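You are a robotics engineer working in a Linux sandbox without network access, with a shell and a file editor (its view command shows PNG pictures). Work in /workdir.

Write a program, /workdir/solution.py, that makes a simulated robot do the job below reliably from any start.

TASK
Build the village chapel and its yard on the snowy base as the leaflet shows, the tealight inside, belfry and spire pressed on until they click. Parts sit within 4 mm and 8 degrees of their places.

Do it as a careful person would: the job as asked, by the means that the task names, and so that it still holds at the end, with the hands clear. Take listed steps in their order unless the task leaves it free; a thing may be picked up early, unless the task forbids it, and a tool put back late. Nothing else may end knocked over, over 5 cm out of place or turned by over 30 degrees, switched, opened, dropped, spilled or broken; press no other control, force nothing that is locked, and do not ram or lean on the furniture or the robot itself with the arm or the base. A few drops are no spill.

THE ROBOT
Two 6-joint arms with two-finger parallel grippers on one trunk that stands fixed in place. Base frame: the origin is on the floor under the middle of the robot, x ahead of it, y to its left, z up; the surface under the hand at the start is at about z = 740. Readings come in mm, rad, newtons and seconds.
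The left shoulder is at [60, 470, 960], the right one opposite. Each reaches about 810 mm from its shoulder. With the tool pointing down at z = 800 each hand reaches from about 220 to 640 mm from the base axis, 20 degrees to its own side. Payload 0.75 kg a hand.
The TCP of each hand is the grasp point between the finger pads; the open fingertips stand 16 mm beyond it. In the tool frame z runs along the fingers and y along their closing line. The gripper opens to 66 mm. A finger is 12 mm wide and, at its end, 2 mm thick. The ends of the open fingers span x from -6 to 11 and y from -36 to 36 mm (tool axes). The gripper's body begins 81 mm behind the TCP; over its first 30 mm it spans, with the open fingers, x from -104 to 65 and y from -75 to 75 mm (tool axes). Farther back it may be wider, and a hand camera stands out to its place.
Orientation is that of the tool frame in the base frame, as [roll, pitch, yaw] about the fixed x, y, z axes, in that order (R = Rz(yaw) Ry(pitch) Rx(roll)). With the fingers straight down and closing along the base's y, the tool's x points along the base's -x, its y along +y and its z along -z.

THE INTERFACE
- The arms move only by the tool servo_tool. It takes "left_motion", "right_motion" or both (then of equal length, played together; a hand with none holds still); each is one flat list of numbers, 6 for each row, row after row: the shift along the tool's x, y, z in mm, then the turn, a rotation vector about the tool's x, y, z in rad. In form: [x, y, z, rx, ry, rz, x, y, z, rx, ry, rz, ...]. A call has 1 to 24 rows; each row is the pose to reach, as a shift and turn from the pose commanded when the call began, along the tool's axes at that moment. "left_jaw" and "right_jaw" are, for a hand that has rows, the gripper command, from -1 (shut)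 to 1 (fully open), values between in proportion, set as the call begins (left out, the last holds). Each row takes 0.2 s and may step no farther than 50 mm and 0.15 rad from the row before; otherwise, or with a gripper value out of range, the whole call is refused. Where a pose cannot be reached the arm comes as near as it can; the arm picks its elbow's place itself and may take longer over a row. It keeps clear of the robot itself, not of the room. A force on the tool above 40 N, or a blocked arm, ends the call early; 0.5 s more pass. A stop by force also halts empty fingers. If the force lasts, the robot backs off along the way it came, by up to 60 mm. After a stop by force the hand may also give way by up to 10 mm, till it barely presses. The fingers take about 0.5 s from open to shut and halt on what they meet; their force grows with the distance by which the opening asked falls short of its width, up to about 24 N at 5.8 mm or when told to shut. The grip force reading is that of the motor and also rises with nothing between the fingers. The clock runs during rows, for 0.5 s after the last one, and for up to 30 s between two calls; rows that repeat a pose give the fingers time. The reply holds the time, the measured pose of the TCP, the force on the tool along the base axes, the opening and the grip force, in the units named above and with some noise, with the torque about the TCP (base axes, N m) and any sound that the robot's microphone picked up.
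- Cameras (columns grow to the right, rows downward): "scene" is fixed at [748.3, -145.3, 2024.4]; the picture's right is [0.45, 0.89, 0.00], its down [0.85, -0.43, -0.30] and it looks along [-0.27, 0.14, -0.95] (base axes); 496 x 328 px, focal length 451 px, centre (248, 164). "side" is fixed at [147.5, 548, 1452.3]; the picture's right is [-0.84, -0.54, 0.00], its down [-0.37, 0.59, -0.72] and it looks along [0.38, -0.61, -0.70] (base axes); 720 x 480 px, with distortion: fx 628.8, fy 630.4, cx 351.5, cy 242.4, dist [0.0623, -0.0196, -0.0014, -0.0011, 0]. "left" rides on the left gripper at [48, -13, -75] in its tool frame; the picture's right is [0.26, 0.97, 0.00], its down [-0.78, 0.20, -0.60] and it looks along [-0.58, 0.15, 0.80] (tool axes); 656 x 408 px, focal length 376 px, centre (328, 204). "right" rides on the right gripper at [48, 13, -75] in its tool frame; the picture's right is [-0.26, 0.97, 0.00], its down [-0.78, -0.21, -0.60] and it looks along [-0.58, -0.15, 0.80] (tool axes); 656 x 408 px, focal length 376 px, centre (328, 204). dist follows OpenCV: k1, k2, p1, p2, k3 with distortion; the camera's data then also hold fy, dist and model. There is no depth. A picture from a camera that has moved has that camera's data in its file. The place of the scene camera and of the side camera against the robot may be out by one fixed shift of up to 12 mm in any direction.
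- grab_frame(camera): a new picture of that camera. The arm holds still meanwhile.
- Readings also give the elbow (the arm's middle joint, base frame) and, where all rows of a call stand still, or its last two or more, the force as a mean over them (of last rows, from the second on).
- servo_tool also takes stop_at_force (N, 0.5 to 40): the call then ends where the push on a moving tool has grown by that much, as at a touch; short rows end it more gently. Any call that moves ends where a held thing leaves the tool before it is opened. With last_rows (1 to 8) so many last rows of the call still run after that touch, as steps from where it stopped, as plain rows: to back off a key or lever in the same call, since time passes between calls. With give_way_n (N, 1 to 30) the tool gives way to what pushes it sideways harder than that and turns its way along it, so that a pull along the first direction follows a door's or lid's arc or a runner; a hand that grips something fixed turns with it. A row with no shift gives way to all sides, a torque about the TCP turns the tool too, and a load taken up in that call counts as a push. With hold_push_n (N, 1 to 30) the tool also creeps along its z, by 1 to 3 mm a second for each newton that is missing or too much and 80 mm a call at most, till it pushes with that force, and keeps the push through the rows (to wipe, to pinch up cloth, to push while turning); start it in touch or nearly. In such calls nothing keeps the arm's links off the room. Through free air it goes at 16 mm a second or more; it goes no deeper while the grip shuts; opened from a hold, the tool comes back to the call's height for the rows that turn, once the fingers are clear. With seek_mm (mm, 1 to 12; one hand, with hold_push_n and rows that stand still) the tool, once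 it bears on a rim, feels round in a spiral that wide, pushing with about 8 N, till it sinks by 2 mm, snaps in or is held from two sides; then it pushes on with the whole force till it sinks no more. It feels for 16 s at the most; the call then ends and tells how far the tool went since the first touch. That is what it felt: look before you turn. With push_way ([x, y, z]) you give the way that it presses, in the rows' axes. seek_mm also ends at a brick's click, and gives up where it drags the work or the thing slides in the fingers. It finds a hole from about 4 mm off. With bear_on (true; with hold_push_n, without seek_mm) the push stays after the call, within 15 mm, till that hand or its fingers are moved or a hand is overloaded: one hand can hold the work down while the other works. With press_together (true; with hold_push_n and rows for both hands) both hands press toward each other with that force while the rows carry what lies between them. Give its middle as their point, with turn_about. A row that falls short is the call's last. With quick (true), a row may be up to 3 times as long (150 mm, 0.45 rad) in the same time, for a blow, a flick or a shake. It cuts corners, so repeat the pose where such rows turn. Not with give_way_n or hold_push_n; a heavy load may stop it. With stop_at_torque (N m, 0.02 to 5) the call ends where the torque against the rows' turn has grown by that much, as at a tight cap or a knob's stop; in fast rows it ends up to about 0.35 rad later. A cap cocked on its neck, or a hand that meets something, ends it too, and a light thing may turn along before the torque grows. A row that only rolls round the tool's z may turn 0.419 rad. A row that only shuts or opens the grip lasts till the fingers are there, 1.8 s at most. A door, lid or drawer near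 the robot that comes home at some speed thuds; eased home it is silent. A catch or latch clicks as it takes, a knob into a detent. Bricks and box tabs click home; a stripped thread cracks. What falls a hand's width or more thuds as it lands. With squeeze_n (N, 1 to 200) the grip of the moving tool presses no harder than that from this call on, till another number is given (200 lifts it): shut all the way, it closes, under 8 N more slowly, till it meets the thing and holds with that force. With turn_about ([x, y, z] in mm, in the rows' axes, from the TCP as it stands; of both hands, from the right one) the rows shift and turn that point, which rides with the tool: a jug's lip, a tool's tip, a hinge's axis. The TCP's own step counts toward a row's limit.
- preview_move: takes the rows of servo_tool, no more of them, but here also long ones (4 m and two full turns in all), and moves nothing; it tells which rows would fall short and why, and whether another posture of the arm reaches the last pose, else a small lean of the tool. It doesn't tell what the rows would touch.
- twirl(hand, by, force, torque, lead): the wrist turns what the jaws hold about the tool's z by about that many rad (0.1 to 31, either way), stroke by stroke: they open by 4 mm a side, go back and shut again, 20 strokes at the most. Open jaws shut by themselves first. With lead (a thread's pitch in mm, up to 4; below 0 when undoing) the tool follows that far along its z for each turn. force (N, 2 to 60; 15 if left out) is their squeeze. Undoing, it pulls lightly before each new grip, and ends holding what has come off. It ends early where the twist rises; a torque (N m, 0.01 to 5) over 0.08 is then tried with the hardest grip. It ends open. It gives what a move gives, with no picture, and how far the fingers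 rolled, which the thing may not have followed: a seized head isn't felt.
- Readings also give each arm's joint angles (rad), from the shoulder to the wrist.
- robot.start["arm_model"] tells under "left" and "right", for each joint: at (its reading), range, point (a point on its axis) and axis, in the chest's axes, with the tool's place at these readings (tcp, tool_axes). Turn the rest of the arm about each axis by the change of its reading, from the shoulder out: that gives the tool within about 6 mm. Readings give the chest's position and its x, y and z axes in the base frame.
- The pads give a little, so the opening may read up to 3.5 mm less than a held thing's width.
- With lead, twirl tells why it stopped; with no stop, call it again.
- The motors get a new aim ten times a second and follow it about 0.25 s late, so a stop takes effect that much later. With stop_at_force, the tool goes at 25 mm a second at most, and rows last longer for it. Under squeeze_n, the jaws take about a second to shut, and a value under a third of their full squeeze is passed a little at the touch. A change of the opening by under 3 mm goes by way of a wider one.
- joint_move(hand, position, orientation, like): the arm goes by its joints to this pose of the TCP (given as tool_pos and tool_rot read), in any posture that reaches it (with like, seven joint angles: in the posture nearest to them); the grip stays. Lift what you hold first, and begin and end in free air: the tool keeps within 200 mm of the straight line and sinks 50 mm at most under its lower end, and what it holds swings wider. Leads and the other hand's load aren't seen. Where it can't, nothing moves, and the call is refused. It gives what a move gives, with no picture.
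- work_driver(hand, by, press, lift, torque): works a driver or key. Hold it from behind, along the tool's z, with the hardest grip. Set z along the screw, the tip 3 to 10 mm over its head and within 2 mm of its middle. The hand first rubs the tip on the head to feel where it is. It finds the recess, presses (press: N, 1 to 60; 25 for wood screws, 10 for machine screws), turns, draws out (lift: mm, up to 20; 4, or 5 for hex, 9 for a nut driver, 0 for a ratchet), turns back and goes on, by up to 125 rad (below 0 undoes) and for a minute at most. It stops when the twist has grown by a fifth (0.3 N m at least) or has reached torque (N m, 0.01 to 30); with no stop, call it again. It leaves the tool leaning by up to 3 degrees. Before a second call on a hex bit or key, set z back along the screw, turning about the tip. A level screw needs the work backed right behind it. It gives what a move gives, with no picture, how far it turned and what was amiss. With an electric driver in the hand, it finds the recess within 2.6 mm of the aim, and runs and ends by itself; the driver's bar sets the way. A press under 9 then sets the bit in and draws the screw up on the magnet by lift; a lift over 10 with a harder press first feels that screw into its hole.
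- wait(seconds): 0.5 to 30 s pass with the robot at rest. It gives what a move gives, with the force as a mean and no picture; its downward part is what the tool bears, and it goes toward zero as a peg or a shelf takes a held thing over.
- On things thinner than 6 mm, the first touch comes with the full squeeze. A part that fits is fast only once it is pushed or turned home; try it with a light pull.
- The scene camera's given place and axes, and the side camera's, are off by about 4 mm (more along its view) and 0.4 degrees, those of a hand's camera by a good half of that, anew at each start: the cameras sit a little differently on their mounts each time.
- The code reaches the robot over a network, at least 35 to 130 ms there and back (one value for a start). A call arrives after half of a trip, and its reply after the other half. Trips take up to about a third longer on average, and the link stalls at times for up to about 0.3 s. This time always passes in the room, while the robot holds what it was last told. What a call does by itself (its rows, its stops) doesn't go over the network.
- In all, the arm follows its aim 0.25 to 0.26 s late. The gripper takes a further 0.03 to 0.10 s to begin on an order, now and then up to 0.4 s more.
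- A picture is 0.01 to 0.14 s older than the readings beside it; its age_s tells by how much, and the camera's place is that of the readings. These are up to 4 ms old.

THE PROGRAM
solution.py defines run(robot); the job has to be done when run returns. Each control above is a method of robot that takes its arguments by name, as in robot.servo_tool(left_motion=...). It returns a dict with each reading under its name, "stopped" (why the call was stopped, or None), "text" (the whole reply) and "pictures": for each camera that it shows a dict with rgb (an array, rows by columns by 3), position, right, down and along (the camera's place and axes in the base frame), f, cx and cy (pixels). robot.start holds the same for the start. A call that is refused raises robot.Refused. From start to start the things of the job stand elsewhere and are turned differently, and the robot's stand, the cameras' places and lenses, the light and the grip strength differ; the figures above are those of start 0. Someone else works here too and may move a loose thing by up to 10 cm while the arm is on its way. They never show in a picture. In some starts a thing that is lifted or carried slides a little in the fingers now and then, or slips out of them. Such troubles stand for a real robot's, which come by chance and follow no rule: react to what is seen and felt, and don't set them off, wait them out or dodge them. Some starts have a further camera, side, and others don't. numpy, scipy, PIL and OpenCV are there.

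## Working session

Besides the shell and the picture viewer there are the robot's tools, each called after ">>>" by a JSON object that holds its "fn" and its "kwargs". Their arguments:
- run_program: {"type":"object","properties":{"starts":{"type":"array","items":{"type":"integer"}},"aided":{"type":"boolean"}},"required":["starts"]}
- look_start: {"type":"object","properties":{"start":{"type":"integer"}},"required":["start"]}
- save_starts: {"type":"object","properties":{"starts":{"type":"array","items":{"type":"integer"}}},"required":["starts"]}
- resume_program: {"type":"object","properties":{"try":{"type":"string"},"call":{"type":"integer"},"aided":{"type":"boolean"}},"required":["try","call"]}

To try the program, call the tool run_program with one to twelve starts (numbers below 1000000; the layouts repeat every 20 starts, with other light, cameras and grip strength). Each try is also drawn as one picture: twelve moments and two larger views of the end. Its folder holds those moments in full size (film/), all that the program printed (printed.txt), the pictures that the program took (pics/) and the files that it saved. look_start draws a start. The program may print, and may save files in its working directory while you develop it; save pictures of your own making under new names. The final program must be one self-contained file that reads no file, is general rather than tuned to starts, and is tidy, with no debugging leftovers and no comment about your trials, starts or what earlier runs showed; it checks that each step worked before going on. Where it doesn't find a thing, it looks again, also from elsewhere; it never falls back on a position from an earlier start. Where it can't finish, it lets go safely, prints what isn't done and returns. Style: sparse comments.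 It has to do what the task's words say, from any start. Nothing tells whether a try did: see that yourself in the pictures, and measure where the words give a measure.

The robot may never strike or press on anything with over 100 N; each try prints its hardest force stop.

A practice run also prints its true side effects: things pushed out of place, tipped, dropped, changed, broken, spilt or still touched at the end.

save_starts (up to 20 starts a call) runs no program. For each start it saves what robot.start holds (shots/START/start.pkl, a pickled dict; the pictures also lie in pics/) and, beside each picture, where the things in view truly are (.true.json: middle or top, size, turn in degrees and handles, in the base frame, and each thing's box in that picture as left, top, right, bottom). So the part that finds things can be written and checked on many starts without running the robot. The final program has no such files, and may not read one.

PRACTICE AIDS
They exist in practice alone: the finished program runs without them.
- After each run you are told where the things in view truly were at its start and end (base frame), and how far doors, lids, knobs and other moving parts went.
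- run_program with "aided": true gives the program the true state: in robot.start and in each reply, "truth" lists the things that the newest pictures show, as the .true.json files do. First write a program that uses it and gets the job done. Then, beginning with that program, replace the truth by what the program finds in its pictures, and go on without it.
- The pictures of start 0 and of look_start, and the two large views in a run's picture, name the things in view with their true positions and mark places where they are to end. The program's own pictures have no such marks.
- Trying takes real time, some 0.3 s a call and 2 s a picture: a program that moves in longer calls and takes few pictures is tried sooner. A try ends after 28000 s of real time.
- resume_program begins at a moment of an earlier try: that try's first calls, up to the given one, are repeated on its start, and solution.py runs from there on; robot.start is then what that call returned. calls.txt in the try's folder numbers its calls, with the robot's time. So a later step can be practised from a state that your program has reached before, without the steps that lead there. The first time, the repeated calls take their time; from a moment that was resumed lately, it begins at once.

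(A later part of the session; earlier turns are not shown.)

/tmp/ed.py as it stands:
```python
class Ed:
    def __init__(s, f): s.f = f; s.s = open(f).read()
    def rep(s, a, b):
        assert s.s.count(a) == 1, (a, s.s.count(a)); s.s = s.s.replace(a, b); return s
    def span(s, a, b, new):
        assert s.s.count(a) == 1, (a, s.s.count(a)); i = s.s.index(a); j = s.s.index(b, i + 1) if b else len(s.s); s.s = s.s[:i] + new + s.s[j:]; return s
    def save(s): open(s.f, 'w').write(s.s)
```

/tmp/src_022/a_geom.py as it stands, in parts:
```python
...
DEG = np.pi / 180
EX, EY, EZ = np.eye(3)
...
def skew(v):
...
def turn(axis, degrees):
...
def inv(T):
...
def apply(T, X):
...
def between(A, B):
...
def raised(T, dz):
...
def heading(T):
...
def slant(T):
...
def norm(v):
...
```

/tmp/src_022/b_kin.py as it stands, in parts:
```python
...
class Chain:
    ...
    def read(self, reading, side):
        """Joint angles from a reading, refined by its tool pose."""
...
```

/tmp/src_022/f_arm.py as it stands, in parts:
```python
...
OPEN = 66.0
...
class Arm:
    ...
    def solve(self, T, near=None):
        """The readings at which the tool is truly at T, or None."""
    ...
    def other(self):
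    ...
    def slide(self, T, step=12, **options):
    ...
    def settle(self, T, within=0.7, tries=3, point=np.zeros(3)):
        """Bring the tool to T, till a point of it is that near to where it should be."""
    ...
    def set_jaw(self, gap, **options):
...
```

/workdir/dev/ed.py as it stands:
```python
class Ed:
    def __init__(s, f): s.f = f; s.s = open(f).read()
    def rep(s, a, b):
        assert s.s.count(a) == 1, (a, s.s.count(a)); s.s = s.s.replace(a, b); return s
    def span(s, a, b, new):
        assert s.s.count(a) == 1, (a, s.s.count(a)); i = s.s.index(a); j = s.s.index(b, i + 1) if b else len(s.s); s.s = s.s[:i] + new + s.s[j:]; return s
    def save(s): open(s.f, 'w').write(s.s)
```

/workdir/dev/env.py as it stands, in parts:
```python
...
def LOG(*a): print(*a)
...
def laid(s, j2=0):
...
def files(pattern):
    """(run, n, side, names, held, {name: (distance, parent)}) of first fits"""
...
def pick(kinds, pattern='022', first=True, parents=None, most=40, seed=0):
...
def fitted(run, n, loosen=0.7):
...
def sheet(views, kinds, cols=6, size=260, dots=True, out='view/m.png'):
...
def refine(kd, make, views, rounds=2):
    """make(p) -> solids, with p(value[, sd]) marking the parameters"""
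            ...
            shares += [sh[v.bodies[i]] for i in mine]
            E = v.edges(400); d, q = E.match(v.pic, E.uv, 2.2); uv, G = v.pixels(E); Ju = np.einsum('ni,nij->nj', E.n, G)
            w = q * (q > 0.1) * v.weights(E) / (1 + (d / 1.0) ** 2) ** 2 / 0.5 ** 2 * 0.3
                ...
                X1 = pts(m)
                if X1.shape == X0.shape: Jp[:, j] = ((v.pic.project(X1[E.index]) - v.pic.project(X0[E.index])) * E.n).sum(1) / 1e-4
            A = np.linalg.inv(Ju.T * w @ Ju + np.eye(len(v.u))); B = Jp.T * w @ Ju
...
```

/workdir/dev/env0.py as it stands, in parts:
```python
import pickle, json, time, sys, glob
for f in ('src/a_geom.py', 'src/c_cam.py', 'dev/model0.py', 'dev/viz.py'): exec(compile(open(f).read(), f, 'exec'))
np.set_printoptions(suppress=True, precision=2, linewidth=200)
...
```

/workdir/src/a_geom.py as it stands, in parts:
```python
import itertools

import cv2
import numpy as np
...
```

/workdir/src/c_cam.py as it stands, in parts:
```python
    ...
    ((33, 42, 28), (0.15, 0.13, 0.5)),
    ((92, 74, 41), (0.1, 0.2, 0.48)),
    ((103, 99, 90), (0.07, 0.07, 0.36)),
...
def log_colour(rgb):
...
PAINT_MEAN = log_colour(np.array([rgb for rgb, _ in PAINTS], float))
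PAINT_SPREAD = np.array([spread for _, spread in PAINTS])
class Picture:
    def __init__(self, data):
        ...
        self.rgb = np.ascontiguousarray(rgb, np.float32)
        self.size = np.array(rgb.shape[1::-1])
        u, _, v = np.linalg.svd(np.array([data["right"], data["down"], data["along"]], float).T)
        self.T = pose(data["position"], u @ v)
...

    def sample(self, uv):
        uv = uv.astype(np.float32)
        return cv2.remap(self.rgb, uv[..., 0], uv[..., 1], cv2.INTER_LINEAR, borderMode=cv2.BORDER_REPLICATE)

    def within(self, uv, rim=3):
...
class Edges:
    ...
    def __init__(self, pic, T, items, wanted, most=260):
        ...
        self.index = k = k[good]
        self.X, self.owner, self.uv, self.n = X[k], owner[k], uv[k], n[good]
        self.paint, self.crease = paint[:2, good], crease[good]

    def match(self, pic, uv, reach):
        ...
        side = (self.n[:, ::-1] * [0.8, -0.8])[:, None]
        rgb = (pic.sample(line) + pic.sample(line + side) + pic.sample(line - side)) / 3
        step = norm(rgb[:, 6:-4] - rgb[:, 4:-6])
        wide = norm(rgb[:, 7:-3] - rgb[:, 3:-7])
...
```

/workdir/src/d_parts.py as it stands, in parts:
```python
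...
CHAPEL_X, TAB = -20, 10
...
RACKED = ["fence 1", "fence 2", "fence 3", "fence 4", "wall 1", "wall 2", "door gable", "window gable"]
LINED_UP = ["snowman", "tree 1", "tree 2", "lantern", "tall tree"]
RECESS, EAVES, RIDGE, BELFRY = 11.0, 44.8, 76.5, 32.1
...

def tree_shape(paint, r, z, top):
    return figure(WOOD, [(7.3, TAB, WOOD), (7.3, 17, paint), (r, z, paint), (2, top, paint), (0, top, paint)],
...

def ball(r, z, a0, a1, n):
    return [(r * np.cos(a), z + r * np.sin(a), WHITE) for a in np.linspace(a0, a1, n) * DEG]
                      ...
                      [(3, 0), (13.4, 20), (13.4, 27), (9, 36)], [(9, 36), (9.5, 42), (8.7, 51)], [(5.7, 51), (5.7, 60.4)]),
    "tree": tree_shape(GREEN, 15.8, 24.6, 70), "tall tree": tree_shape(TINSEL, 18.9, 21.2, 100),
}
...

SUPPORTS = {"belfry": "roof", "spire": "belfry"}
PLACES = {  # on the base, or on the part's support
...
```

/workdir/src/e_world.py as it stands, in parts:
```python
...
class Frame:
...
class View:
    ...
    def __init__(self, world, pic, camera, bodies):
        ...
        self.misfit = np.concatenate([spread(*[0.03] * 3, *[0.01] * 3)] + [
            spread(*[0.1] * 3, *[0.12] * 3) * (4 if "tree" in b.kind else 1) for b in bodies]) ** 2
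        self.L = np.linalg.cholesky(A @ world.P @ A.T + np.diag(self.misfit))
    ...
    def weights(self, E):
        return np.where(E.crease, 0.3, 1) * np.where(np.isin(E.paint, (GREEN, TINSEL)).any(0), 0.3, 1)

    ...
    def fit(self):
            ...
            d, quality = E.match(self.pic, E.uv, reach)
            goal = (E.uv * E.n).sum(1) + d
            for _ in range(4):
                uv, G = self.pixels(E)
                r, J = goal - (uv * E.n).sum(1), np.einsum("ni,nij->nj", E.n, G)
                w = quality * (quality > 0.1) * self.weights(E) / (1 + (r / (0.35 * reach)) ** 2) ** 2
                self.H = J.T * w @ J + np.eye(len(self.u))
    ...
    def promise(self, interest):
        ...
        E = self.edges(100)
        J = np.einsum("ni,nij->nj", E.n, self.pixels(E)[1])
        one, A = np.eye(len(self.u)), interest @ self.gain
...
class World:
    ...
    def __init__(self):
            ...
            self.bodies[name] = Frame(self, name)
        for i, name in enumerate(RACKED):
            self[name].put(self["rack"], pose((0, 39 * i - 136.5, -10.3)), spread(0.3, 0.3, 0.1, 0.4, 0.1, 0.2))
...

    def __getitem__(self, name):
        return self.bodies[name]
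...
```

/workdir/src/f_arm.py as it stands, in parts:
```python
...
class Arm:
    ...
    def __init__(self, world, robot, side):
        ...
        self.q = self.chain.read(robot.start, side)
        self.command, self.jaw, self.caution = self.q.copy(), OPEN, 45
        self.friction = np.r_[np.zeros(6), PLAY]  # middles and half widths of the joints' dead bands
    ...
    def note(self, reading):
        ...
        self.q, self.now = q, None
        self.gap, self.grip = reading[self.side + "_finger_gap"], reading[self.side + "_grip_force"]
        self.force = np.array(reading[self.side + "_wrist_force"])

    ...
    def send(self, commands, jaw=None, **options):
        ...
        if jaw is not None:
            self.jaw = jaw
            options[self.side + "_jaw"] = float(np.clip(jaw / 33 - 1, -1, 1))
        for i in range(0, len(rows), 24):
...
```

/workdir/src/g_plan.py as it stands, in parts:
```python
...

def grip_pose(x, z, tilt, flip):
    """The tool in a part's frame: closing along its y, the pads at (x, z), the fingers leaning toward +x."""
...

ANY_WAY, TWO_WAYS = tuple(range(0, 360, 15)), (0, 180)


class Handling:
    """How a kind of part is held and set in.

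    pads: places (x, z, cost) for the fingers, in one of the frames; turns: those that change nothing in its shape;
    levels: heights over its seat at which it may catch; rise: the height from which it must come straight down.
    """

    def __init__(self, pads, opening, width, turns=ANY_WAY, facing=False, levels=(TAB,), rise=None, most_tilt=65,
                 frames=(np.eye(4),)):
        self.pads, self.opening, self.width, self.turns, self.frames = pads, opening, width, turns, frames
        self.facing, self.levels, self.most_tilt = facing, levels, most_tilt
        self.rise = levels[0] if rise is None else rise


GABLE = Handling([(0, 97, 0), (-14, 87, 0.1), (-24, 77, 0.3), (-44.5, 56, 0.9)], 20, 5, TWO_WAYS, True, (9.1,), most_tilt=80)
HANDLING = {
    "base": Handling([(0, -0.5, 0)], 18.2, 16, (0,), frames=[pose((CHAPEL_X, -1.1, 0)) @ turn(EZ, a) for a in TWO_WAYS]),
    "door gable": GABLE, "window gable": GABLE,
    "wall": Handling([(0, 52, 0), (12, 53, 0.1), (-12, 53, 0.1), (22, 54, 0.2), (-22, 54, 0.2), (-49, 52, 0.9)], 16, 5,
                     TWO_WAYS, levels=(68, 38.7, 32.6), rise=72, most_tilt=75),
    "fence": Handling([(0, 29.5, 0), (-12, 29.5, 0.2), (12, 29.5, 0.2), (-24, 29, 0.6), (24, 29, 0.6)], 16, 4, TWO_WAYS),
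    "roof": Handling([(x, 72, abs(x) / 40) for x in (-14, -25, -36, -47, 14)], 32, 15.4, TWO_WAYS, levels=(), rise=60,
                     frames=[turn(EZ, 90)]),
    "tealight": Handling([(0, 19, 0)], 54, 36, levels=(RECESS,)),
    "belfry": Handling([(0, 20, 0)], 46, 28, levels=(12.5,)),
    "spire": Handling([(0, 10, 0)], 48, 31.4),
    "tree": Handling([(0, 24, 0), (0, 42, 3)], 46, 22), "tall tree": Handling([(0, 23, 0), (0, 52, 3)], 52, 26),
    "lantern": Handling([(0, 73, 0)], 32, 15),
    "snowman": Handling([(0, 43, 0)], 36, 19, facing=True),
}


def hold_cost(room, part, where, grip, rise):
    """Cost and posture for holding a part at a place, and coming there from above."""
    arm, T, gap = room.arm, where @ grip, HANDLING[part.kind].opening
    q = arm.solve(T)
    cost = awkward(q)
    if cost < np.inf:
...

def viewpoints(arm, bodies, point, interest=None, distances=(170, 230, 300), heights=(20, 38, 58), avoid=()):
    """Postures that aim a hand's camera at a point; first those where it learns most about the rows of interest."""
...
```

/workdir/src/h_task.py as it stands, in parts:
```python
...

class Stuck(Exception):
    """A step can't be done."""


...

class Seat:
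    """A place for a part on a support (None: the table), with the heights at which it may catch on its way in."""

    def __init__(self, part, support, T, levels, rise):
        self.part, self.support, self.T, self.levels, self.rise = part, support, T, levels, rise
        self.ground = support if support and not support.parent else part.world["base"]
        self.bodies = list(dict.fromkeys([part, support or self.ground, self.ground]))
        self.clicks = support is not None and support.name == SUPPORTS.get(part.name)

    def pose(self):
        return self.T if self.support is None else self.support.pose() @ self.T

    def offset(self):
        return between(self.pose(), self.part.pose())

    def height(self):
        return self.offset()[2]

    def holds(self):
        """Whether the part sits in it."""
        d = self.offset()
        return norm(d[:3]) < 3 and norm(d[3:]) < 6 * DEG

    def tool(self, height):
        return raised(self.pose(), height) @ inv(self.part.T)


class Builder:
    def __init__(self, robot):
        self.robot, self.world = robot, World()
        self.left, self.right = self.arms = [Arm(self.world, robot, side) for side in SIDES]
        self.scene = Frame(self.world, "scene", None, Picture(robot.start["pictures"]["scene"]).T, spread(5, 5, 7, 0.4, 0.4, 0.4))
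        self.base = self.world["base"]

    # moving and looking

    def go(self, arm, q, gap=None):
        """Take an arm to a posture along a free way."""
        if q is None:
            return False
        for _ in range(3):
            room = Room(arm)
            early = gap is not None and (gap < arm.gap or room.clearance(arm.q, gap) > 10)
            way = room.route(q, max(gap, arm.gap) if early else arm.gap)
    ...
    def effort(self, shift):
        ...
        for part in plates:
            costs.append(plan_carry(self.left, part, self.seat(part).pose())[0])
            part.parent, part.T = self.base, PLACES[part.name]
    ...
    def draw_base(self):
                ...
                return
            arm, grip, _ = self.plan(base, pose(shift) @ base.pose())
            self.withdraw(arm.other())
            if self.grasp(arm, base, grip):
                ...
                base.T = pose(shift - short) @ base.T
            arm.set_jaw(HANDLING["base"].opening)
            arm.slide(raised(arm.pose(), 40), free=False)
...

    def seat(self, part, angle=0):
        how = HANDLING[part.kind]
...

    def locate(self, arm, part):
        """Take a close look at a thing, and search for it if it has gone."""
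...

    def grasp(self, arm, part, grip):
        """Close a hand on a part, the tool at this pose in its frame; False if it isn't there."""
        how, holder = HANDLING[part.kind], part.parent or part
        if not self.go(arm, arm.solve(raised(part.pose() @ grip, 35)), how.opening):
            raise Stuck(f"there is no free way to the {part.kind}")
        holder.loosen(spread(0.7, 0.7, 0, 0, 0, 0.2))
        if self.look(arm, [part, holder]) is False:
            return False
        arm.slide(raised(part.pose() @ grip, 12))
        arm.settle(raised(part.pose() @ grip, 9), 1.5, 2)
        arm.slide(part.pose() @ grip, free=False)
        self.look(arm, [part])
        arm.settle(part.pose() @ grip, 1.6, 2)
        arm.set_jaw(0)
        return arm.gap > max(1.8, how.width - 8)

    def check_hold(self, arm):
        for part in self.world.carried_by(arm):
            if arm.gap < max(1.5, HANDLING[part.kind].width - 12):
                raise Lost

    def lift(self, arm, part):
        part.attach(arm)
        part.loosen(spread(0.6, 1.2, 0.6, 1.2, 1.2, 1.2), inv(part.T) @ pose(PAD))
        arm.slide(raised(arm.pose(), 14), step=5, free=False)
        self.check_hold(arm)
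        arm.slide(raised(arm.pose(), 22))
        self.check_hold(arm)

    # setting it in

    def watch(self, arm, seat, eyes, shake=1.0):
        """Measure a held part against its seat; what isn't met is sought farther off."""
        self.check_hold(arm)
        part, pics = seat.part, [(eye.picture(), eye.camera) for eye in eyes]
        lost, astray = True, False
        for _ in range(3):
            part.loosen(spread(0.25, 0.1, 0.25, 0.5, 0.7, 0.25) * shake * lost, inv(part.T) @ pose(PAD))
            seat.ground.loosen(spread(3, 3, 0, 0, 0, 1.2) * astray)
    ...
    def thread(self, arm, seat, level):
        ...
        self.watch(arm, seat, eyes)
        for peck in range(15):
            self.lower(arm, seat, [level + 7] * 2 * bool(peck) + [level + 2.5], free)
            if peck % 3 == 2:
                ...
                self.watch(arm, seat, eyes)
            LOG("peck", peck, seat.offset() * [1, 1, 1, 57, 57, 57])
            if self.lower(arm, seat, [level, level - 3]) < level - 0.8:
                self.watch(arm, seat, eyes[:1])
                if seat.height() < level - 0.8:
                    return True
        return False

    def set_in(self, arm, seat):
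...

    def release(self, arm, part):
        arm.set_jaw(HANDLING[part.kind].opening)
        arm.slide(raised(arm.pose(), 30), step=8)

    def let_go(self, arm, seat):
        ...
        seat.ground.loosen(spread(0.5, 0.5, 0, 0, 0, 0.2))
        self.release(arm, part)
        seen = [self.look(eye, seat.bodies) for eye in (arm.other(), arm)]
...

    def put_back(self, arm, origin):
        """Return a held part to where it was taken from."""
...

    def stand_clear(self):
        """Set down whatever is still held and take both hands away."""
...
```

```bash
cd /workdir; cp -r src /tmp/src_027; cat > /tmp/e.py <<'E'
exec(open('dev/ed.py').read())
e = Ed('src/c_cam.py')
e.rep('''        self.size = np.array(rgb.shape[1::-1])
''', '''        self.soft = cv2.GaussianBlur(self.rgb, (0, 0), 2.0)
        self.size = np.array(rgb.shape[1::-1])
''')
e.rep('''    def sample(self, uv):
        uv = uv.astype(np.float32)
        return cv2.remap(self.rgb, uv[..., 0], uv[..., 1], cv2.INTER_LINEAR, borderMode=cv2.BORDER_REPLICATE)
''', '''    def sample(self, uv, soft):
        x, y = np.moveaxis(uv.astype(np.float32), -1, 0)
        return np.where(soft[:, None, None], *(cv2.remap(rgb, x, y, cv2.INTER_LINEAR, borderMode=cv2.BORDER_REPLICATE)
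                                               for rgb in (self.soft, self.rgb)))
''')
e.rep('''        self.X, self.owner, self.uv, self.n = X[k], owner[k], uv[k], n[good]
        self.paint, self.crease = paint[:2, good], crease[good]
''', '''        self.X, self.owner, self.uv = X[k], owner[k], uv[k]
        self.paint, self.crease = paint[:2, good], crease[good]
        self.bristly = np.isin(self.paint, (GREEN, TINSEL)).any(0)
        self.grain = np.maximum(1, 0.55 * pic.f / Xc[k, 2] * self.bristly)  # pixels that count as one
        self.n, self.across = n[good] * self.grain[:, None], n[good] / self.grain[:, None]
''')
e.rep('''        rgb = (pic.sample(line) + pic.sample(line + side) + pic.sample(line - side)) / 3
''', '''        rgb = sum(pic.sample(line + i * side, self.grain > 1.7) for i in (-1, 0, 1)) / 3
''')
e.save()
e = Ed('src/e_world.py')
e.rep('np.where(np.isin(E.paint, (GREEN, TINSEL)).any(0), 0.3, 1)', 'np.where(E.bristly, 0.12, 1)')
e.rep('goal = (E.uv * E.n).sum(1) + d', 'goal = (E.uv * E.across).sum(1) + d')
e.rep('r, J = goal - (uv * E.n).sum(1), np.einsum("ni,nij->nj", E.n, G)', 'r, J = goal - (uv * E.across).sum(1), np.einsum("ni,nij->nj", E.across, G)')
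e.rep('J = np.einsum("ni,nij->nj", E.n, self.pixels(E)[1])', 'J = np.einsum("ni,nij->nj", E.across, self.pixels(E)[1])')
e.rep('''spread(*[0.1] * 3, *[0.12] * 3) * (4 if "tree" in b.kind else 1) for b in bodies]) ** 2''',
 '''spread(0.25, 0.25, 0.5, 1.2, 1.2, 0.1) if "tree" in b.kind else spread(*[0.1] * 3, *[0.12] * 3) for b in bodies]) ** 2''')
e.save()
E
python /tmp/e.py; cat > dev/t1.py <<'E'
exec(open('dev/env.py').read())
for kd in ('tall tree', 'tree'):
  for par in ('own', 'held', 'strip'):
    L = pick([kd], '027', parents=[par], most=30); S=[]; M=[]
    for run, n in L:
        b, v, sh = fitted(run, n, 0.5); t = v.bodies[0]
        if t in sh: S.append(sh[t]); M.append(norm(v.u))
    print(kd, par, len(S), np.percentile(S, [0, 10, 50, 90]), np.percentile(M, [50, 90]))
first = {}
for r, n, c in files('027'):
    if c.get('tall tree', (0, 0))[1] == 'own': first.setdefault(r, n)
sheet(list(first.items()), ['tall tree'], size=300)
E
python dev/t1.py
```

```text
tall tree own 30 [0.32 0.4  0.65 0.8 ] [0.51 1.03]
tall tree held 30 [0.43 0.53 0.73 0.85] [0.68 1.57]
tall tree strip 30 [0.05 0.22 0.64 0.78] [0.46 0.98]
tree own 30 [0.57 0.73 0.83 0.93] [0.6  1.12]
tree held 30 [0.67 0.71 0.8  0.92] [0.84 1.51]
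tree strip 30 [0.49 0.75 0.88 0.94] [0.56 1.06]
```

View /workdir/view/m.png

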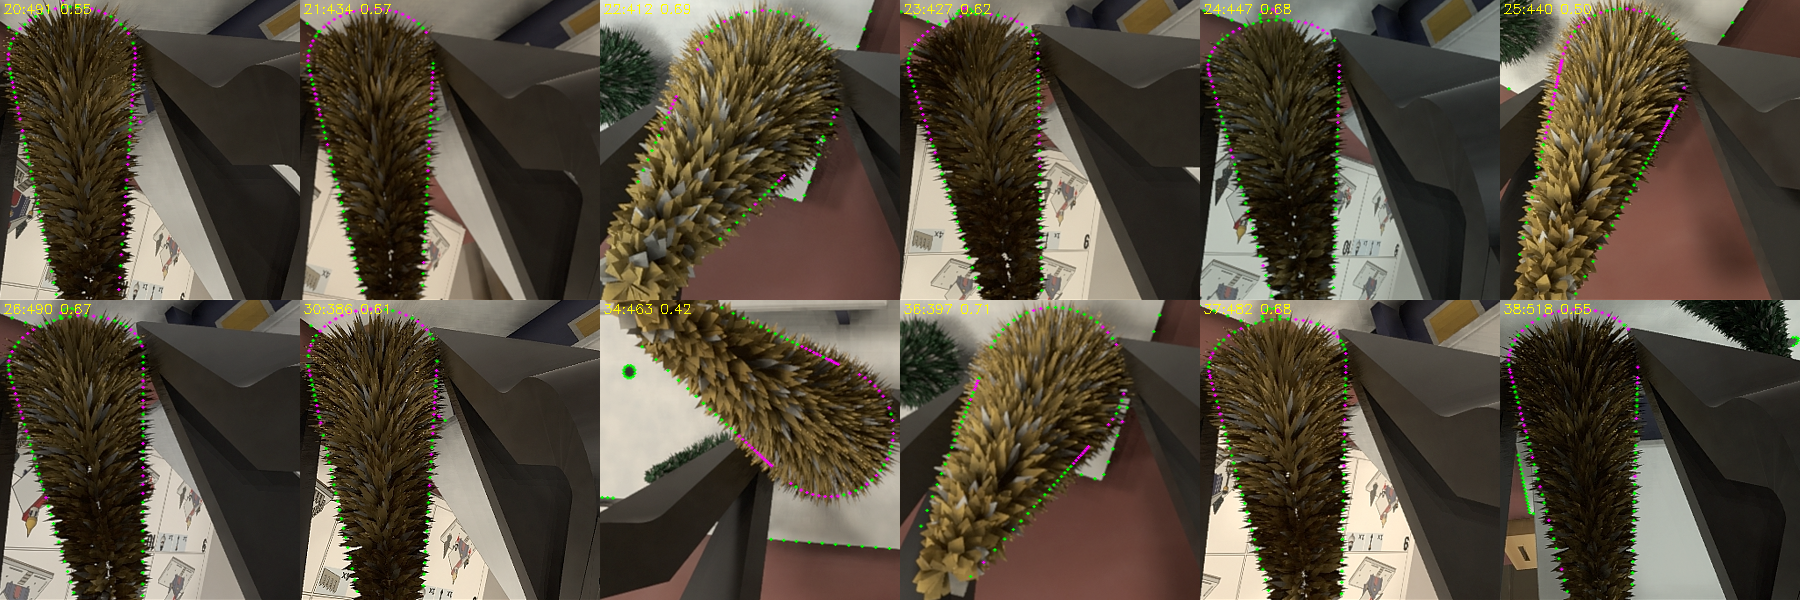

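```bash
cd /workdir; sed -i "s/Ju = np.einsum('ni,nij->nj', E.n, G)/Ju = np.einsum('ni,nij->nj', E.across, G)/; s/v.pic.project(X0\[E.index\])) \* E.n)/v.pic.project(X0[E.index])) * E.across)/" dev/env.py; cat > dev/t1.py <<'E'
exec(open('dev/env.py').read())
def views(kd): return [x for par in ('own','held','strip') for x in pick([kd], '027', parents=[par], most=22)]
def mk(paint, r1, z1, r, z, top):
    return lambda p: figure(WOOD, [(7.3, TAB, WOOD), (7.3, p(17,.5), paint), (p(r1,2), z1, paint), (p(r,2), p(z,3), paint), (p(2.), p(top,2), paint), (0, top, paint)])[0]
for kd, m in (('tall tree', mk(TINSEL, 14.5, 19.5, 17.8, 26, 100)), ('tree', mk(GREEN, 11.5, 19.5, 15.5, 25.5, 70))):
    V = views(kd); refine(kd, m, V, 3)
    C = []
    for run, n in V:
        b, v, sh = fitted(run, n); t = v.bodies[0]
        if sh.get(t, 0) < 0.45: continue
        E = v.edges(); k = E.bristly & ~E.crease & (E.owner == 0); s = np.where(np.isin(E.paint[0], (GREEN, TINSEL)), -1, 1)[:, None]
        C.append(log_colour(v.pic.sample((E.uv + 2.5 * s * E.n)[k][:, None], E.grain[k] > 1.7)[:, 0]))
    C = np.vstack(C); print(kd, np.median(C, 0), C.std(0), np.percentile(C[:, 2], [5, 95]))
print(PAINT_MEAN[[TINSEL, GREEN]], PAINT_SPREAD[[TINSEL, GREEN]])
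E
python dev/t1.py
```

```text
tall tree 54 share [0.48 0.69 0.8 ]
tall tree 57 share [0.47 0.67 0.8 ]
tall tree 54 share [0.48 0.69 0.83]
  17>17.00(0.46)  14.5>14.62(0.49)  17.8>18.12(0.15)  26>26.54(0.65)  2>1.86(0.19)  100>100.16(0.67)
tall tree [ 0.2  -0.52  4.24] [0.05 0.14 0.42] [3.48 4.91]
tree 66 share [0.68 0.79 0.91]
tree 66 share [0.69 0.82 0.94]
tree 66 share [0.7  0.84 0.93]
  17>17.08(0.40)  11.5>11.23(0.72)  15.5>15.88(0.09)  25.5>25.64(0.39)  2>1.92(0.20)  70>70.10(0.50)
tree [-0.16 -0.29  3.8 ] [0.12 0.08 0.45] [2.97 4.51]
[[ 0.19 -0.48  4.36]
 [-0.18 -0.3   3.83]] [[0.1  0.2  0.48]
 [0.15 0.13 0.5 ]]
```

```bash
cd /workdir; cat > dev/t1.py <<'E'
exec(open('dev/env.py').read())
for s in range(20):
    b = laid(s); w = b.world
    for n in CHAPEL + YARD[:5]: w[n].parent, w[n].T = w[SUPPORTS.get(n, 'base')], PLACES[n]
    p = w['fence 1'].pose(); row = [s, p[:2, 3].round(0), round(heading(p)), round(norm(p[:2, 3] - b.right.chain.shoulder[:2])), w['base'].pose()[:2, 3].round(0), round(heading(w['base'].pose()))]
    for j2 in (0, 0.03):
        for a in b.arms: a.error[1] = -j2; a.error[6] = -j2 * 300; a.now = None
        for n in ('fence 1', 'fence 2'):
            row.append(np.array([plan_carry(a, w[n], b.seat(w[n]).pose())[0] for a in b.arms]).round(1))
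    print(*row)
E
python dev/t1.py
```

```text
0 [329. 199.] -90 721 [546.  -9.] -91 [inf 1.5] [inf 2.5] [inf  2.] [inf inf]
1 [297. 182.] -86 694 [502. -30.] -84 [inf 1.2] [inf 1.5] [inf 1.3] [inf 1.9]
2 [314. 203.] -90 720 [489. -20.] -101 [inf 1.5] [1.5 2.4] [inf 1.9] [2.  3.3]
3 [316. 209.] -92 726 [541. -18.] -93 [inf 1.6] [inf 2.3] [inf  2.] [inf 3.3]
4 [349. 195.] -86 725 [490. -18.] -84 [inf 2.2] [inf inf] [inf 3.8] [inf inf]
5 [340. 210.] -89 735 [486. -22.] -100 [inf 2.2] [1.5 inf] [inf 3.1] [2.1 inf]
6 [317. 216.] -95 733 [542. -28.] -85 [inf 1.8] [inf 2.3] [inf 2.2] [inf 3.3]
7 [310. 199.] -90 715 [532. -24.] -92 [inf 1.4] [inf  2.] [inf 1.7] [inf 2.6]
8 [295. 189.] -85 700 [474. -25.] -86 [inf 1.2] [2.4 1.7] [inf 1.4] [inf 2.3]
9 [332. 215.] -89 737 [493. -25.] -81 [inf 2.4] [inf inf] [inf 3.5] [inf inf]
10 [340. 217.] -95 742 [504. -12.] -92 [inf 2.2] [2.4 inf] [inf 2.9] [inf inf]
11 [327. 218.] -94 738 [478.  -6.] -91 [inf  2.] [1.2 inf] [inf 2.6] [1.5 inf]
12 [312. 193.] -90 710 [484. -24.] -100 [inf 1.3] [1.5 2. ] [inf 1.5] [2.2 2.4]
13 [362. 216.] -92 749 [500. -11.] -95 [inf 3.2] [1.6 inf] [inf inf] [ 3. inf]
14 [358. 220.] -91 752 [545.  -8.] -94 [inf inf] [inf inf] [inf inf] [inf inf]
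15 [286. 210.] -89 717 [479. -35.] -91 [inf 1.4] [inf  2.] [inf 1.7] [inf 2.6]
16 [347. 183.] -86 714 [474. -24.] -94 [inf 1.6] [1.5 inf] [inf 2.5] [2.2 inf]
17 [305. 203.] -90 716 [520. -24.] -85 [inf 1.4] [inf  2.] [inf 1.7] [inf 2.6]
18 [354. 210.] -92 741 [534. -34.] -94 [inf 2.4] [inf inf] [inf inf] [inf inf]
19 [311. 214.] -93 728 [524. -17.] -90 [inf 1.6] [inf 2.3] [inf  2.] [inf 3.2]
```

```bash
cd /workdir; cat > /tmp/e.py <<'E'
exec(open('dev/ed.py').read())
Ed('src/a_geom.py').rep('import itertools\n', 'import itertools\nfrom collections import namedtuple\n').save()
Ed('src/c_cam.py').rep('((92, 74, 41), (0.1, 0.2, 0.48))', '((83, 66, 35), (0.09, 0.19, 0.52))').save()
e = Ed('src/d_parts.py')
e.span('def tree_shape(', 'def ball(', '''def tree_shape(paint, low, r, z, top):
    return figure(WOOD, [(7.3, TAB, WOOD), (7.3, 17, paint), (low, 19.5, paint), (r, z, paint), (1.9, top, paint), (0, top, paint)],
                  [(3, 0), (r, 20), (r, z), (2, top)])


''')
e.rep('tree_shape(GREEN, 15.8, 24.6, 70), "tall tree": tree_shape(TINSEL, 18.9, 21.2, 100)', 'tree_shape(GREEN, 11.2, 15.9, 25.6, 70), "tall tree": tree_shape(TINSEL, 14.6, 18.1, 26.5, 100)')
e.rep('''SUPPORTS = {''', '''STORES = {**{name: ("rack", pose((0, 39 * i - 136.5, -10.3))) for i, name in enumerate(RACKED)},
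          **{name: ("strip", pose((60 * i - 120, 0, -10.3))) for i, name in enumerate(LINED_UP)}}
SUPPORTS = {''')
e.save()
e = Ed('src/e_world.py')
e.span('        for i, name in enumerate(RACKED):', '    def __getitem__', '''        for name, (board, T) in STORES.items():
            play = (0.4, 0.1, 0.2) if name in RACKED else (0.7, 0.7, 0)
            self[name].put(self[board], T, spread(0.3, 0.3, 0.1, *play))

''')
e.save()
e = Ed('src/f_arm.py')
e.rep('self.command, self.jaw, self.caution = self.q.copy(), OPEN, 45', 'self.command, self.grip, self.caution = self.q.copy(), None, 45')
e.rep('''        self.gap, self.grip = reading[self.side + "_finger_gap"], reading[self.side + "_grip_force"]
''', '''        self.gap = reading[self.side + "_finger_gap"]
''')
e.rep('''            self.jaw = jaw
''', '')
e.save()
e = Ed('src/g_plan.py')
e.span('def grip_pose(', 'def viewpoints(', '''ANY_WAY, TWO_WAYS = tuple(range(0, 360, 15)), (0, 180)
ACROSS = turn(EZ, 90)
Grip = namedtuple("Grip", "cost T opening width")
Move = namedtuple("Move", "cost arm grip seat")


def pinch(pads, opening, width, tilts=(0, 65), frame=np.eye(4)):
    """Grips that close along a frame's y, the pads at places (x, z, cost) and the fingers leaning toward +x."""
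    return [Grip(cost + (tilt / 60) ** 2 + 0.1 * flip,
                 frame @ pose((x, 0, z)) @ turn(EY, 180 - tilt) @ turn(EZ, 180 * flip) @ pose(-PAD), opening, width)
            for x, z, cost in pads for tilt in range(tilts[0], tilts[1] + 1, 5) for flip in (0, 1)]


class Handling:
    """How a kind of part is held and set in.

    turns: those that change nothing in its shape; facing: it has a front all the same;
    levels: heights over its place at which it may catch; rise: the height from which it must come straight down.
    """

    def __init__(self, grips, turns=ANY_WAY, facing=False, levels=(TAB,), rise=None):
        self.grips, self.turns, self.facing = sorted(grips, key=lambda grip: grip.cost), turns, facing
        self.levels, self.rise = levels, rise or levels[0]


GABLE = Handling(pinch([(0, 97, 0), (-14, 87, 0.1), (-24, 77, 0.3), (-44.5, 56, 0.9)], 20, 5, (0, 80)), TWO_WAYS, True, (9.1,))
HANDLING = {
    "base": Handling(pinch([(0, -0.5, 0)], 18.2, 16, (-65, 65), pose((CHAPEL_X, -1.1, 0)))
                     + pinch([(0, -0.5, 0)], 18.2, 16, (-65, 65), pose((CHAPEL_X, -1.1, 0)) @ turn(EZ, 180)), (0,)),
    "door gable": GABLE, "window gable": GABLE,
    "wall": Handling(pinch([(0, 52, 0), (12, 53, 0.1), (-12, 53, 0.1), (22, 54, 0.2), (-22, 54, 0.2), (-49, 52, 0.9)],
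                           16, 5, (0, 75)), TWO_WAYS, levels=(68, 38.7, 32.6), rise=72),
    "fence": Handling(pinch([(0, 29.5, 0), (-12, 29.5, 0.2), (12, 29.5, 0.2), (-24, 29, 0.6), (24, 29, 0.6)], 16, 4)
                      + pinch([(0, 25, 0.6)], OPEN, 56, frame=ACROSS), TWO_WAYS),
    "roof": Handling(pinch([(x, 72, abs(x) / 40) for x in (-14, -25, -36, -47, 14)], 32, 15.4, frame=ACROSS),
                     TWO_WAYS, levels=(), rise=60),
    "tealight": Handling(pinch([(0, 19, 0)], 54, 36), levels=(RECESS,)),
    "belfry": Handling(pinch([(0, 20, 0)], 46, 28), levels=(12.5,)),
    "spire": Handling(pinch([(0, 10, 0)], 48, 31.4)),
    "tree": Handling(pinch([(0, 24, 0)], 46, 22) + pinch([(0, 42, 3)], 40, 20)),
    "tall tree": Handling(pinch([(0, 23, 0)], 52, 26) + pinch([(0, 52, 3)], 42, 22)),
    "lantern": Handling(pinch([(0, 73, 0)], 32, 15)),
    "snowman": Handling(pinch([(0, 43, 0)], 36, 19), facing=True),
}


def hold_cost(room, where, grip, rise):
    """The cost of holding a part at a place, and of coming there from above."""
    arm, T = room.arm, where @ grip.T
    q = arm.solve(T)
    cost = awkward(q)
    if cost < np.inf:
        cost = max(cost, awkward(arm.solve(raised(T, rise), q)))
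    if cost < np.inf:
        cost += cramped(min(room.clearance(q, grip.opening, False), room.hand(raised(T, rise / 2), grip.opening) + 2))
    return cost


def plan_move(arm, source, seat, limit=np.inf):
    """The best way for one arm to bring a part from a pose to a seat."""
    how, target = HANDLING[seat.part.kind], seat.pose()
    room, best = Room(arm, [seat.part], alone=True), Move(limit, None, None, None)
    for grip in how.grips:
        if grip.cost + 0.27 > best.cost:
            break
        there = np.array([hold_cost(room, target @ turn(EZ, a), grip, seat.rise + 16) for a in how.turns])
        if grip.cost + there.min() < best.cost:
            here = np.array([hold_cost(room, source @ turn(EZ, a), grip, 25) for a in how.turns])
            i, j = [(here + there).argmin()] * 2 if how.facing else (here.argmin(), there.argmin())
            if grip.cost + here[i] + there[j] < best.cost:
                best = Move(grip.cost + here[i] + there[j], arm, grip._replace(T=turn(EZ, how.turns[i]) @ grip.T),
                            seat.turned(how.turns[j] - how.turns[i]))
    return best


''')
e.rep('''pinch([(0, -0.5, 0)], 18.2, 16, (-65, 65), pose((CHAPEL_X, -1.1, 0)))
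                     + pinch([(0, -0.5, 0)], 18.2, 16, (-65, 65), pose((CHAPEL_X, -1.1, 0)) @ turn(EZ, 180)), (0,))''', '''pinch([(0, -0.5, 0)], 18.2, 16, (-65, 65), pose((CHAPEL_X, -1.1, 0))), (0,))''')
e.save()
e = Ed('src/h_task.py')
e.span('class Seat:', 'class Builder:', '''class Seat:
    """A place for a part on a support (None: the table), and where to aim at it."""

    def __init__(self, part, support, T):
        self.part, self.support, self.T = part, support, T
        how, final = HANDLING[part.kind], support is part.world[SUPPORTS.get(part.name, "base")]
        self.levels, self.rise = (how.levels, how.rise) if final else ((TAB,) * bool(support), TAB)
        self.clicks = final and part.name in SUPPORTS
        self.ground = support if support and not support.parent else part.world["base"]
        self.bodies = list(dict.fromkeys([part, support or self.ground, self.ground]))
        self.aim_afresh()

    def turned(self, angle):
        return Seat(self.part, self.support, self.T @ turn(EZ, angle))

    def pose(self):
        return self.T if self.support is None else self.support.pose() @ self.T

    def offset(self):
        return between(self.pose(), self.part.pose())

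    def height(self):
        return self.part.pose()[2, 3] - self.pose()[2, 3]

    def holds(self):
        """Whether the part sits in it."""
        d = self.offset()
        return norm(d[:3]) < 3 and norm(d[3:]) < 6 * DEG

    def vacant(self):
        return all(norm((body.pose() - self.pose())[:3, 3]) > 8 for body in self.part.world.present())

    def tool(self, height):
        return raised(self.pose(), height) @ pose((*self.aim, 0)) @ inv(self.part.T)

    def aim_afresh(self):
        self.aim, self.drift, self.odds = np.zeros(2), np.zeros(2), np.exp(-norm(NEARBY) ** 2)

    def missed(self, at):
        """Aim at the likeliest spot that is left after a miss, allowing for the arm's drift."""
        self.odds *= 1 - 0.5 * np.exp(-norm(NEARBY - at) ** 2 / 0.6)
        self.drift = np.clip(self.drift + 0.25 * (at - self.aim - self.drift), -1.5, 1.5)
        self.aim = NEARBY[self.odds.argmax()] - self.drift


''')
e.rep('''

class Stuck(''', '''NEARBY = lattice(*[np.linspace(-2.4, 2.4, 13)] * 2)


class Stuck(''')
e.rep('costs.append(plan_carry(self.left, part, self.seat(part).pose())[0])', 'costs.append(plan_move(self.left, part.pose(), self.place(part)).cost)')
e.rep('''            arm, grip, _ = self.plan(base, pose(shift) @ base.pose())
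''', '''            _, arm, grip, _ = self.plan(base.pose(), Seat(base, None, pose(shift) @ base.pose()))
            if arm is None:
                return
''')
e.rep('arm.set_jaw(HANDLING["base"].opening)', 'arm.set_jaw(grip.opening)')
e.span('    def seat(self, part, angle=0):', '    def locate(', '''    def place(self, part):
        return Seat(part, self.world[SUPPORTS.get(part.name, "base")], PLACES[part.name])

    def plan(self, source, seat, limit=np.inf):
        best = Move(limit, None, None, None)
        for arm in self.arms:
            best = min(best, plan_move(arm, source, seat, best.cost), key=lambda move: move.cost)
        return best

    def stops(self, part):
        """Vacant seats in which a part can rest on its way."""
        alike = [name for name in STORES if kind(name) == part.kind or {name, part.name} <= set(LINED_UP)]
        seats = [Seat(part, self.world[STORES[name][0]], STORES[name][1]) for name in alike]
        seats += [Seat(part, self.base, PLACES[name]) for name in alike if part.kind == "fence" and name != part.name]
        return [seat for seat in seats if seat.vacant()]

    def next_move(self, part):
        """A move to the part's place, or to a stop on the way if that makes it much easier."""
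        best = self.plan(part.pose(), self.place(part))
        for stop in self.stops(part) if best.cost > 2.2 else ():
            onward = self.plan(stop.pose(), self.place(part), best.cost - 0.6)
            move = onward.arm and self.plan(part.pose(), stop, best.cost - 0.6)
            if move and move.arm:
                best = move._replace(cost=max(move.cost, onward.cost) + 0.6)
        if best.arm is None:
            raise Stuck(f"there is no way to hold the {part.kind}")
        LOG("PLAN", part.name, best.arm.side, best.cost, getattr(best.seat.support, "name", None), best.seat.T[:3, 3], apply(best.grip.T, PAD), best.grip.width, round(180 - slant(best.grip.T)))
        return best

''')
e.span('    def grasp(', '    # setting it in', '''    def grasp(self, arm, part, grip):
        """Close a hand on a part; False if it isn't there."""
        holder, arm.grip = part.parent or part, grip

        def over(height):
            return raised(part.pose() @ grip.T, height)

        if not self.go(arm, arm.solve(over(35)), grip.opening):
            raise Stuck(f"there is no free way to the {part.kind}")
        holder.loosen(spread(0.7, 0.7, 0, 0, 0, 0.2))
        if self.look(arm, [part, holder]) is False:
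            return False
        arm.slide(over(12))
        arm.settle(over(9), 1.5, 2)
        arm.slide(over(0), free=False)
        self.look(arm, [part])
        arm.settle(over(0), 1.6, 2)
        arm.set_jaw(0)
        return arm.gap > max(1.8, grip.width - 8)

    def check_hold(self, arm):
        if self.world.carried_by(arm) and arm.gap < max(1.5, arm.grip.width - 12):
            raise Lost

    def lift(self, arm, origin):
        """Draw a part out of its seat; the fingers have centred it between them."""
        part, pad = origin.part, apply(arm.grip.T, PAD)
        part.attach(arm)
        part.loosen(spread(0.6, 1.2, 0.6, 1.2, 1.2, 1.2), inv(part.T) @ pose(PAD))
        row = np.zeros((1, len(self.world.P)))
        row[0, part.cols] = part.T[1, :3] @ np.c_[np.eye(3), -skew(pad)]
        self.world.measure(row, -apply(part.T, pad)[1:2], [0.35])
        arm.slide(raised(arm.pose(), origin.rise + 4), step=5, free=False)
        self.check_hold(arm)
        arm.slide(raised(arm.pose(), 22))
        self.check_hold(arm)

''')
e.rep('''        for peck in range(15):
''', '''        for peck in range(12):
''')
e.rep('''            LOG("peck", peck, seat.offset() * [1, 1, 1, 57, 57, 57])
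''', '''            LOG("peck", peck, seat.offset() * [1, 1, 1, 57, 57, 57], seat.aim)
            before = seat.offset()[:2]
''')
e.rep('''                if seat.height() < level - 0.8:
                    return True
''', '''                if seat.height() < level - 0.8:
                    return True
            seat.missed((before + seat.offset()[:2]) / 2)
''')
e.rep('''        for _ in range(3):
            self.lower_to(arm, seat, seat.rise + 10, not tried)
''', '''        for _ in range(4):
            self.lower_to(arm, seat, seat.rise + 10, not tried)
            seat.aim_afresh()
''')
e.rep('''    def release(self, arm, part):
        arm.set_jaw(HANDLING[part.kind].opening)
''', '''    def release(self, arm):
        arm.set_jaw(arm.grip.opening)
''')
e.s = e.s.replace('self.release(arm, part)', 'self.release(arm)')
e.span('    def put_back(', '    def stand_clear(', '''    def put_back(self, arm, seat, origin):
        """Return a held part to where it was taken from."""
        arm.slide(raised(arm.pose(), np.clip(seat.rise + 16 - seat.height(), 0, seat.rise + 16)), free=False)
        self.withdraw(arm.other())
        self.deliver(arm, origin)
        self.let_go(arm, origin)

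    def carry(self, part):
        """Take a part from where it is to its place."""
        if not part.known():
            self.search_again(part)
        trouble = f"the {part.kind} can't be grasped"
        for _ in range(8):
            arm = self.next_move(part).arm
            self.withdraw(arm.other())
            seen_at = part.pose()[:3, 3]
            self.locate(arm, part)
            if norm(part.pose()[:3, 3] - seen_at) > 15:
                continue
            _, arm, grip, seat = self.next_move(part)
            self.withdraw(arm.other())
            origin = Seat(part, part.parent, part.T)
            try:
                if not self.grasp(arm, part, grip):
                    self.release(arm)
                    continue
                self.lift(arm, origin)
                try:
                    self.deliver(arm, seat)
                except Stuck as why:
                    trouble = str(why)
                    LOG("BACK", trouble)
                    self.put_back(arm, seat, origin)
                    self.locate(arm, self.base)
                    continue
                if not self.let_go(arm, seat):
                    trouble = f"the {part.kind} doesn't stay in its place"
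                elif norm((seat.pose() - self.place(part).pose())[:3, 3]) < 1:
                    return
            except Lost:
                LOG("LOST", part.name, part.pose()[:3, 3])
                part.put(origin.support, origin.T, spread(3, 3, 0.5, 1, 1, 3))
                self.release(arm)
        raise Stuck(trouble)

''')
e.save()
E
python /tmp/e.py; grep -n "\.force\|\.jaw\|heading(" src/*.py; cat > dev/t1.py <<'E'
exec(open('dev/env.py').read())
for s in (14, 13, 4, 18, 9, 10, 0, 5, 3):
  for j2 in (0, 0.03):
    b = laid(s); w = b.world
    for n in CHAPEL + YARD[:5]: w[n].parent, w[n].T = w[SUPPORTS.get(n, 'base')], PLACES[n]
    for a in b.arms: a.error[1] = -j2; a.error[6] = -j2 * 300; a.now = None
    print('--', s, j2); t0 = time.time()
    for n in YARD[5:7]:
        for k in range(3):
            try: m = b.next_move(w[n])
            except Stuck as e: print(e); w[n].parent, w[n].T = b.base, PLACES[n]; break
            w[n].parent, w[n].T = m.seat.support, m.seat.T
            if norm((m.seat.pose() - b.place(w[n]).pose())[:3, 3]) < 1: break
E
python dev/t1.py | sed -E 's/([0-9]\.[0-9]{2})[0-9]+/\1/g'
```

```text
src/a_geom.py:80:def heading(T):
src/f_arm.py:89:        self.force = np.array(reading[self.side + "_wrist_force"])
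src/h_task.py:379:            LOG("seat", seat.offset() * [1, 1, 1, 57, 57, 57], arm.force, self.world.sounds)
-- 14 0
PLAN fence 1 left 2.45 base [ 40. -82. -10.] [ 0.  0. 25.] 56 30
PLAN fence 1 right 0.69 base [113. -42. -10.] [ 0.  -0.  29.5] 4 0
PLAN fence 2 left 1.85 base [ 40. -82. -10.] [ 0.  0. 25.] 56 30
-- 14 0.03
PLAN fence 1 left 2.70 base [ 40. -82. -10.] [ 0.  0. 25.] 56 40
PLAN fence 1 right 0.72 base [113. -42. -10.] [ 0.   0.  29.5] 4 5
PLAN fence 2 left 2.10 base [ 40. -82. -10.] [ 0.  0. 25.] 56 40
-- 13 0
PLAN fence 1 left 2.20 base [ 40. -82. -10.] [12.   0.  29.5] 4 15
PLAN fence 1 right 0.68 base [113. -42. -10.] [ 0.  -0.  29.5] 4 0
PLAN fence 2 left 1.60 base [ 40. -82. -10.] [-12.    0.   29.5] 4 15
-- 13 0.03
PLAN fence 1 left 2.32 base [ 40. -82. -10.] [-0.  0. 25.] 56 20
PLAN fence 1 right 0.68 base [113. -42. -10.] [ 0.   0.  29.5] 4 0
PLAN fence 2 left 1.72 base [ 40. -82. -10.] [ 0.  0. 25.] 56 20
-- 4 0
PLAN fence 1 right 2.17 base [113. -42. -10.] [24. -0. 29.] 4 45
PLAN fence 2 left 2.13 base [-72. -82. -10.] [-12.    0.   29.5] 4 30
PLAN fence 2 right 1.53 base [ 40. -82. -10.] [ 0.  0. 25.] 56 15
-- 4 0.03
PLAN fence 1 left 2.25 base [-72. -82. -10.] [12.  -0.  29.5] 4 30
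PLAN fence 1 right 1.65 base [113. -42. -10.] [ 0.  0. 25.] 56 20
PLAN fence 2 left 2.21 base [-72. -82. -10.] [-12.    0.   29.5] 4 30
PLAN fence 2 right 1.61 base [ 40. -82. -10.] [ 0.  0. 25.] 56 20
-- 18 0
PLAN fence 1 right 2.42 base [113. -42. -10.] [24. -0. 29.] 4 55
PLAN fence 2 left 2.86 base [ 40. -82. -10.] [ 0.  0. 25.] 56 45
-- 18 0.03
PLAN fence 1 left 3.14 base [-72. -82. -10.] [-12.    0.   29.5] 4 30
PLAN fence 1 right 2.54 base [113. -42. -10.] [24. -0. 29.] 4 45
PLAN fence 2 left 3.47 base [-72. -82. -10.] [-12.    0.   29.5] 4 30
PLAN fence 2 right 2.87 base [ 40. -82. -10.] [24. -0. 29.] 4 45
-- 9 0
PLAN fence 1 left 1.83 base [-113.  -42.  -10.] [12.  -0.  29.5] 4 30
PLAN fence 1 right 1.23 base [113. -42. -10.] [12.  -0.  29.5] 4 35
PLAN fence 2 left 1.87 base [-113.  -42.  -10.] [12.  -0.  29.5] 4 30
PLAN fence 2 right 1.27 base [ 40. -82. -10.] [12.  -0.  29.5] 4 35
-- 9 0.03
PLAN fence 1 left 2.21 base [-113.  -42.  -10.] [12.  -0.  29.5] 4 30
PLAN fence 1 right 1.61 base [113. -42. -10.] [12.  -0.  29.5] 4 40
PLAN fence 2 left 2.13 base [-72. -82. -10.] [-12.    0.   29.5] 4 30
PLAN fence 2 right 1.53 base [ 40. -82. -10.] [ 0.  0. 25.] 56 15
-- 10 0
PLAN fence 1 right 2.15 base [113. -42. -10.] [24. -0. 29.] 4 50
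PLAN fence 2 left 1.72 base [ 40. -82. -10.] [ 0.  0. 25.] 56 25
-- 10 0.03
PLAN fence 1 left 2.44 base [ 40. -82. -10.] [ 0.  0. 25.] 56 30
PLAN fence 1 right 0.68 base [113. -42. -10.] [ 0.   0.  29.5] 4 0
PLAN fence 2 left 1.84 base [ 40. -82. -10.] [ 0.  0. 25.] 56 30
-- 0 0
PLAN fence 1 right 1.54 base [113. -42. -10.] [12.  -0.  29.5] 4 45
PLAN fence 2 left 2.22 base [ 40. -82. -10.] [ 0.  0. 25.] 56 40
-- 0 0.03
PLAN fence 1 right 1.97 base [113. -42. -10.] [24. -0. 29.] 4 45
PLAN fence 2 left 2.96 rack [   0.  -136.5  -10.3] [ 0.   0.  29.5] 4 0
PLAN fence 2 right 2.36 base [ 40. -82. -10.] [24. -0. 29.] 4 45
-- 5 0
PLAN fence 1 left 2.12 base [ 40. -82. -10.] [-12.    0.   29.5] 4 15
PLAN fence 1 right 0.68 base [113. -42. -10.] [ 0.   0.  29.5] 4 0
PLAN fence 2 left 1.52 base [ 40. -82. -10.] [12.   0.  29.5] 4 15
-- 5 0.03
PLAN fence 1 left 2.23 base [ 40. -82. -10.] [ 0.  0. 25.] 56 20
PLAN fence 1 right 0.68 base [113. -42. -10.] [ 0.  -0.  29.5] 4 0
PLAN fence 2 left 1.63 base [ 40. -82. -10.] [ 0.  0. 25.] 56 20
-- 3 0
PLAN fence 1 right 1.58 base [113. -42. -10.] [12.  -0.  29.5] 4 45
PLAN fence 2 left 2.13 base [ 40. -82. -10.] [ 0.  0. 25.] 56 40
-- 3 0.03
PLAN fence 1 right 1.98 base [113. -42. -10.] [24. -0. 29.] 4 45
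PLAN fence 2 left 2.95 base [ 40. -82. -10.] [ 0.  0. 25.] 56 45
```

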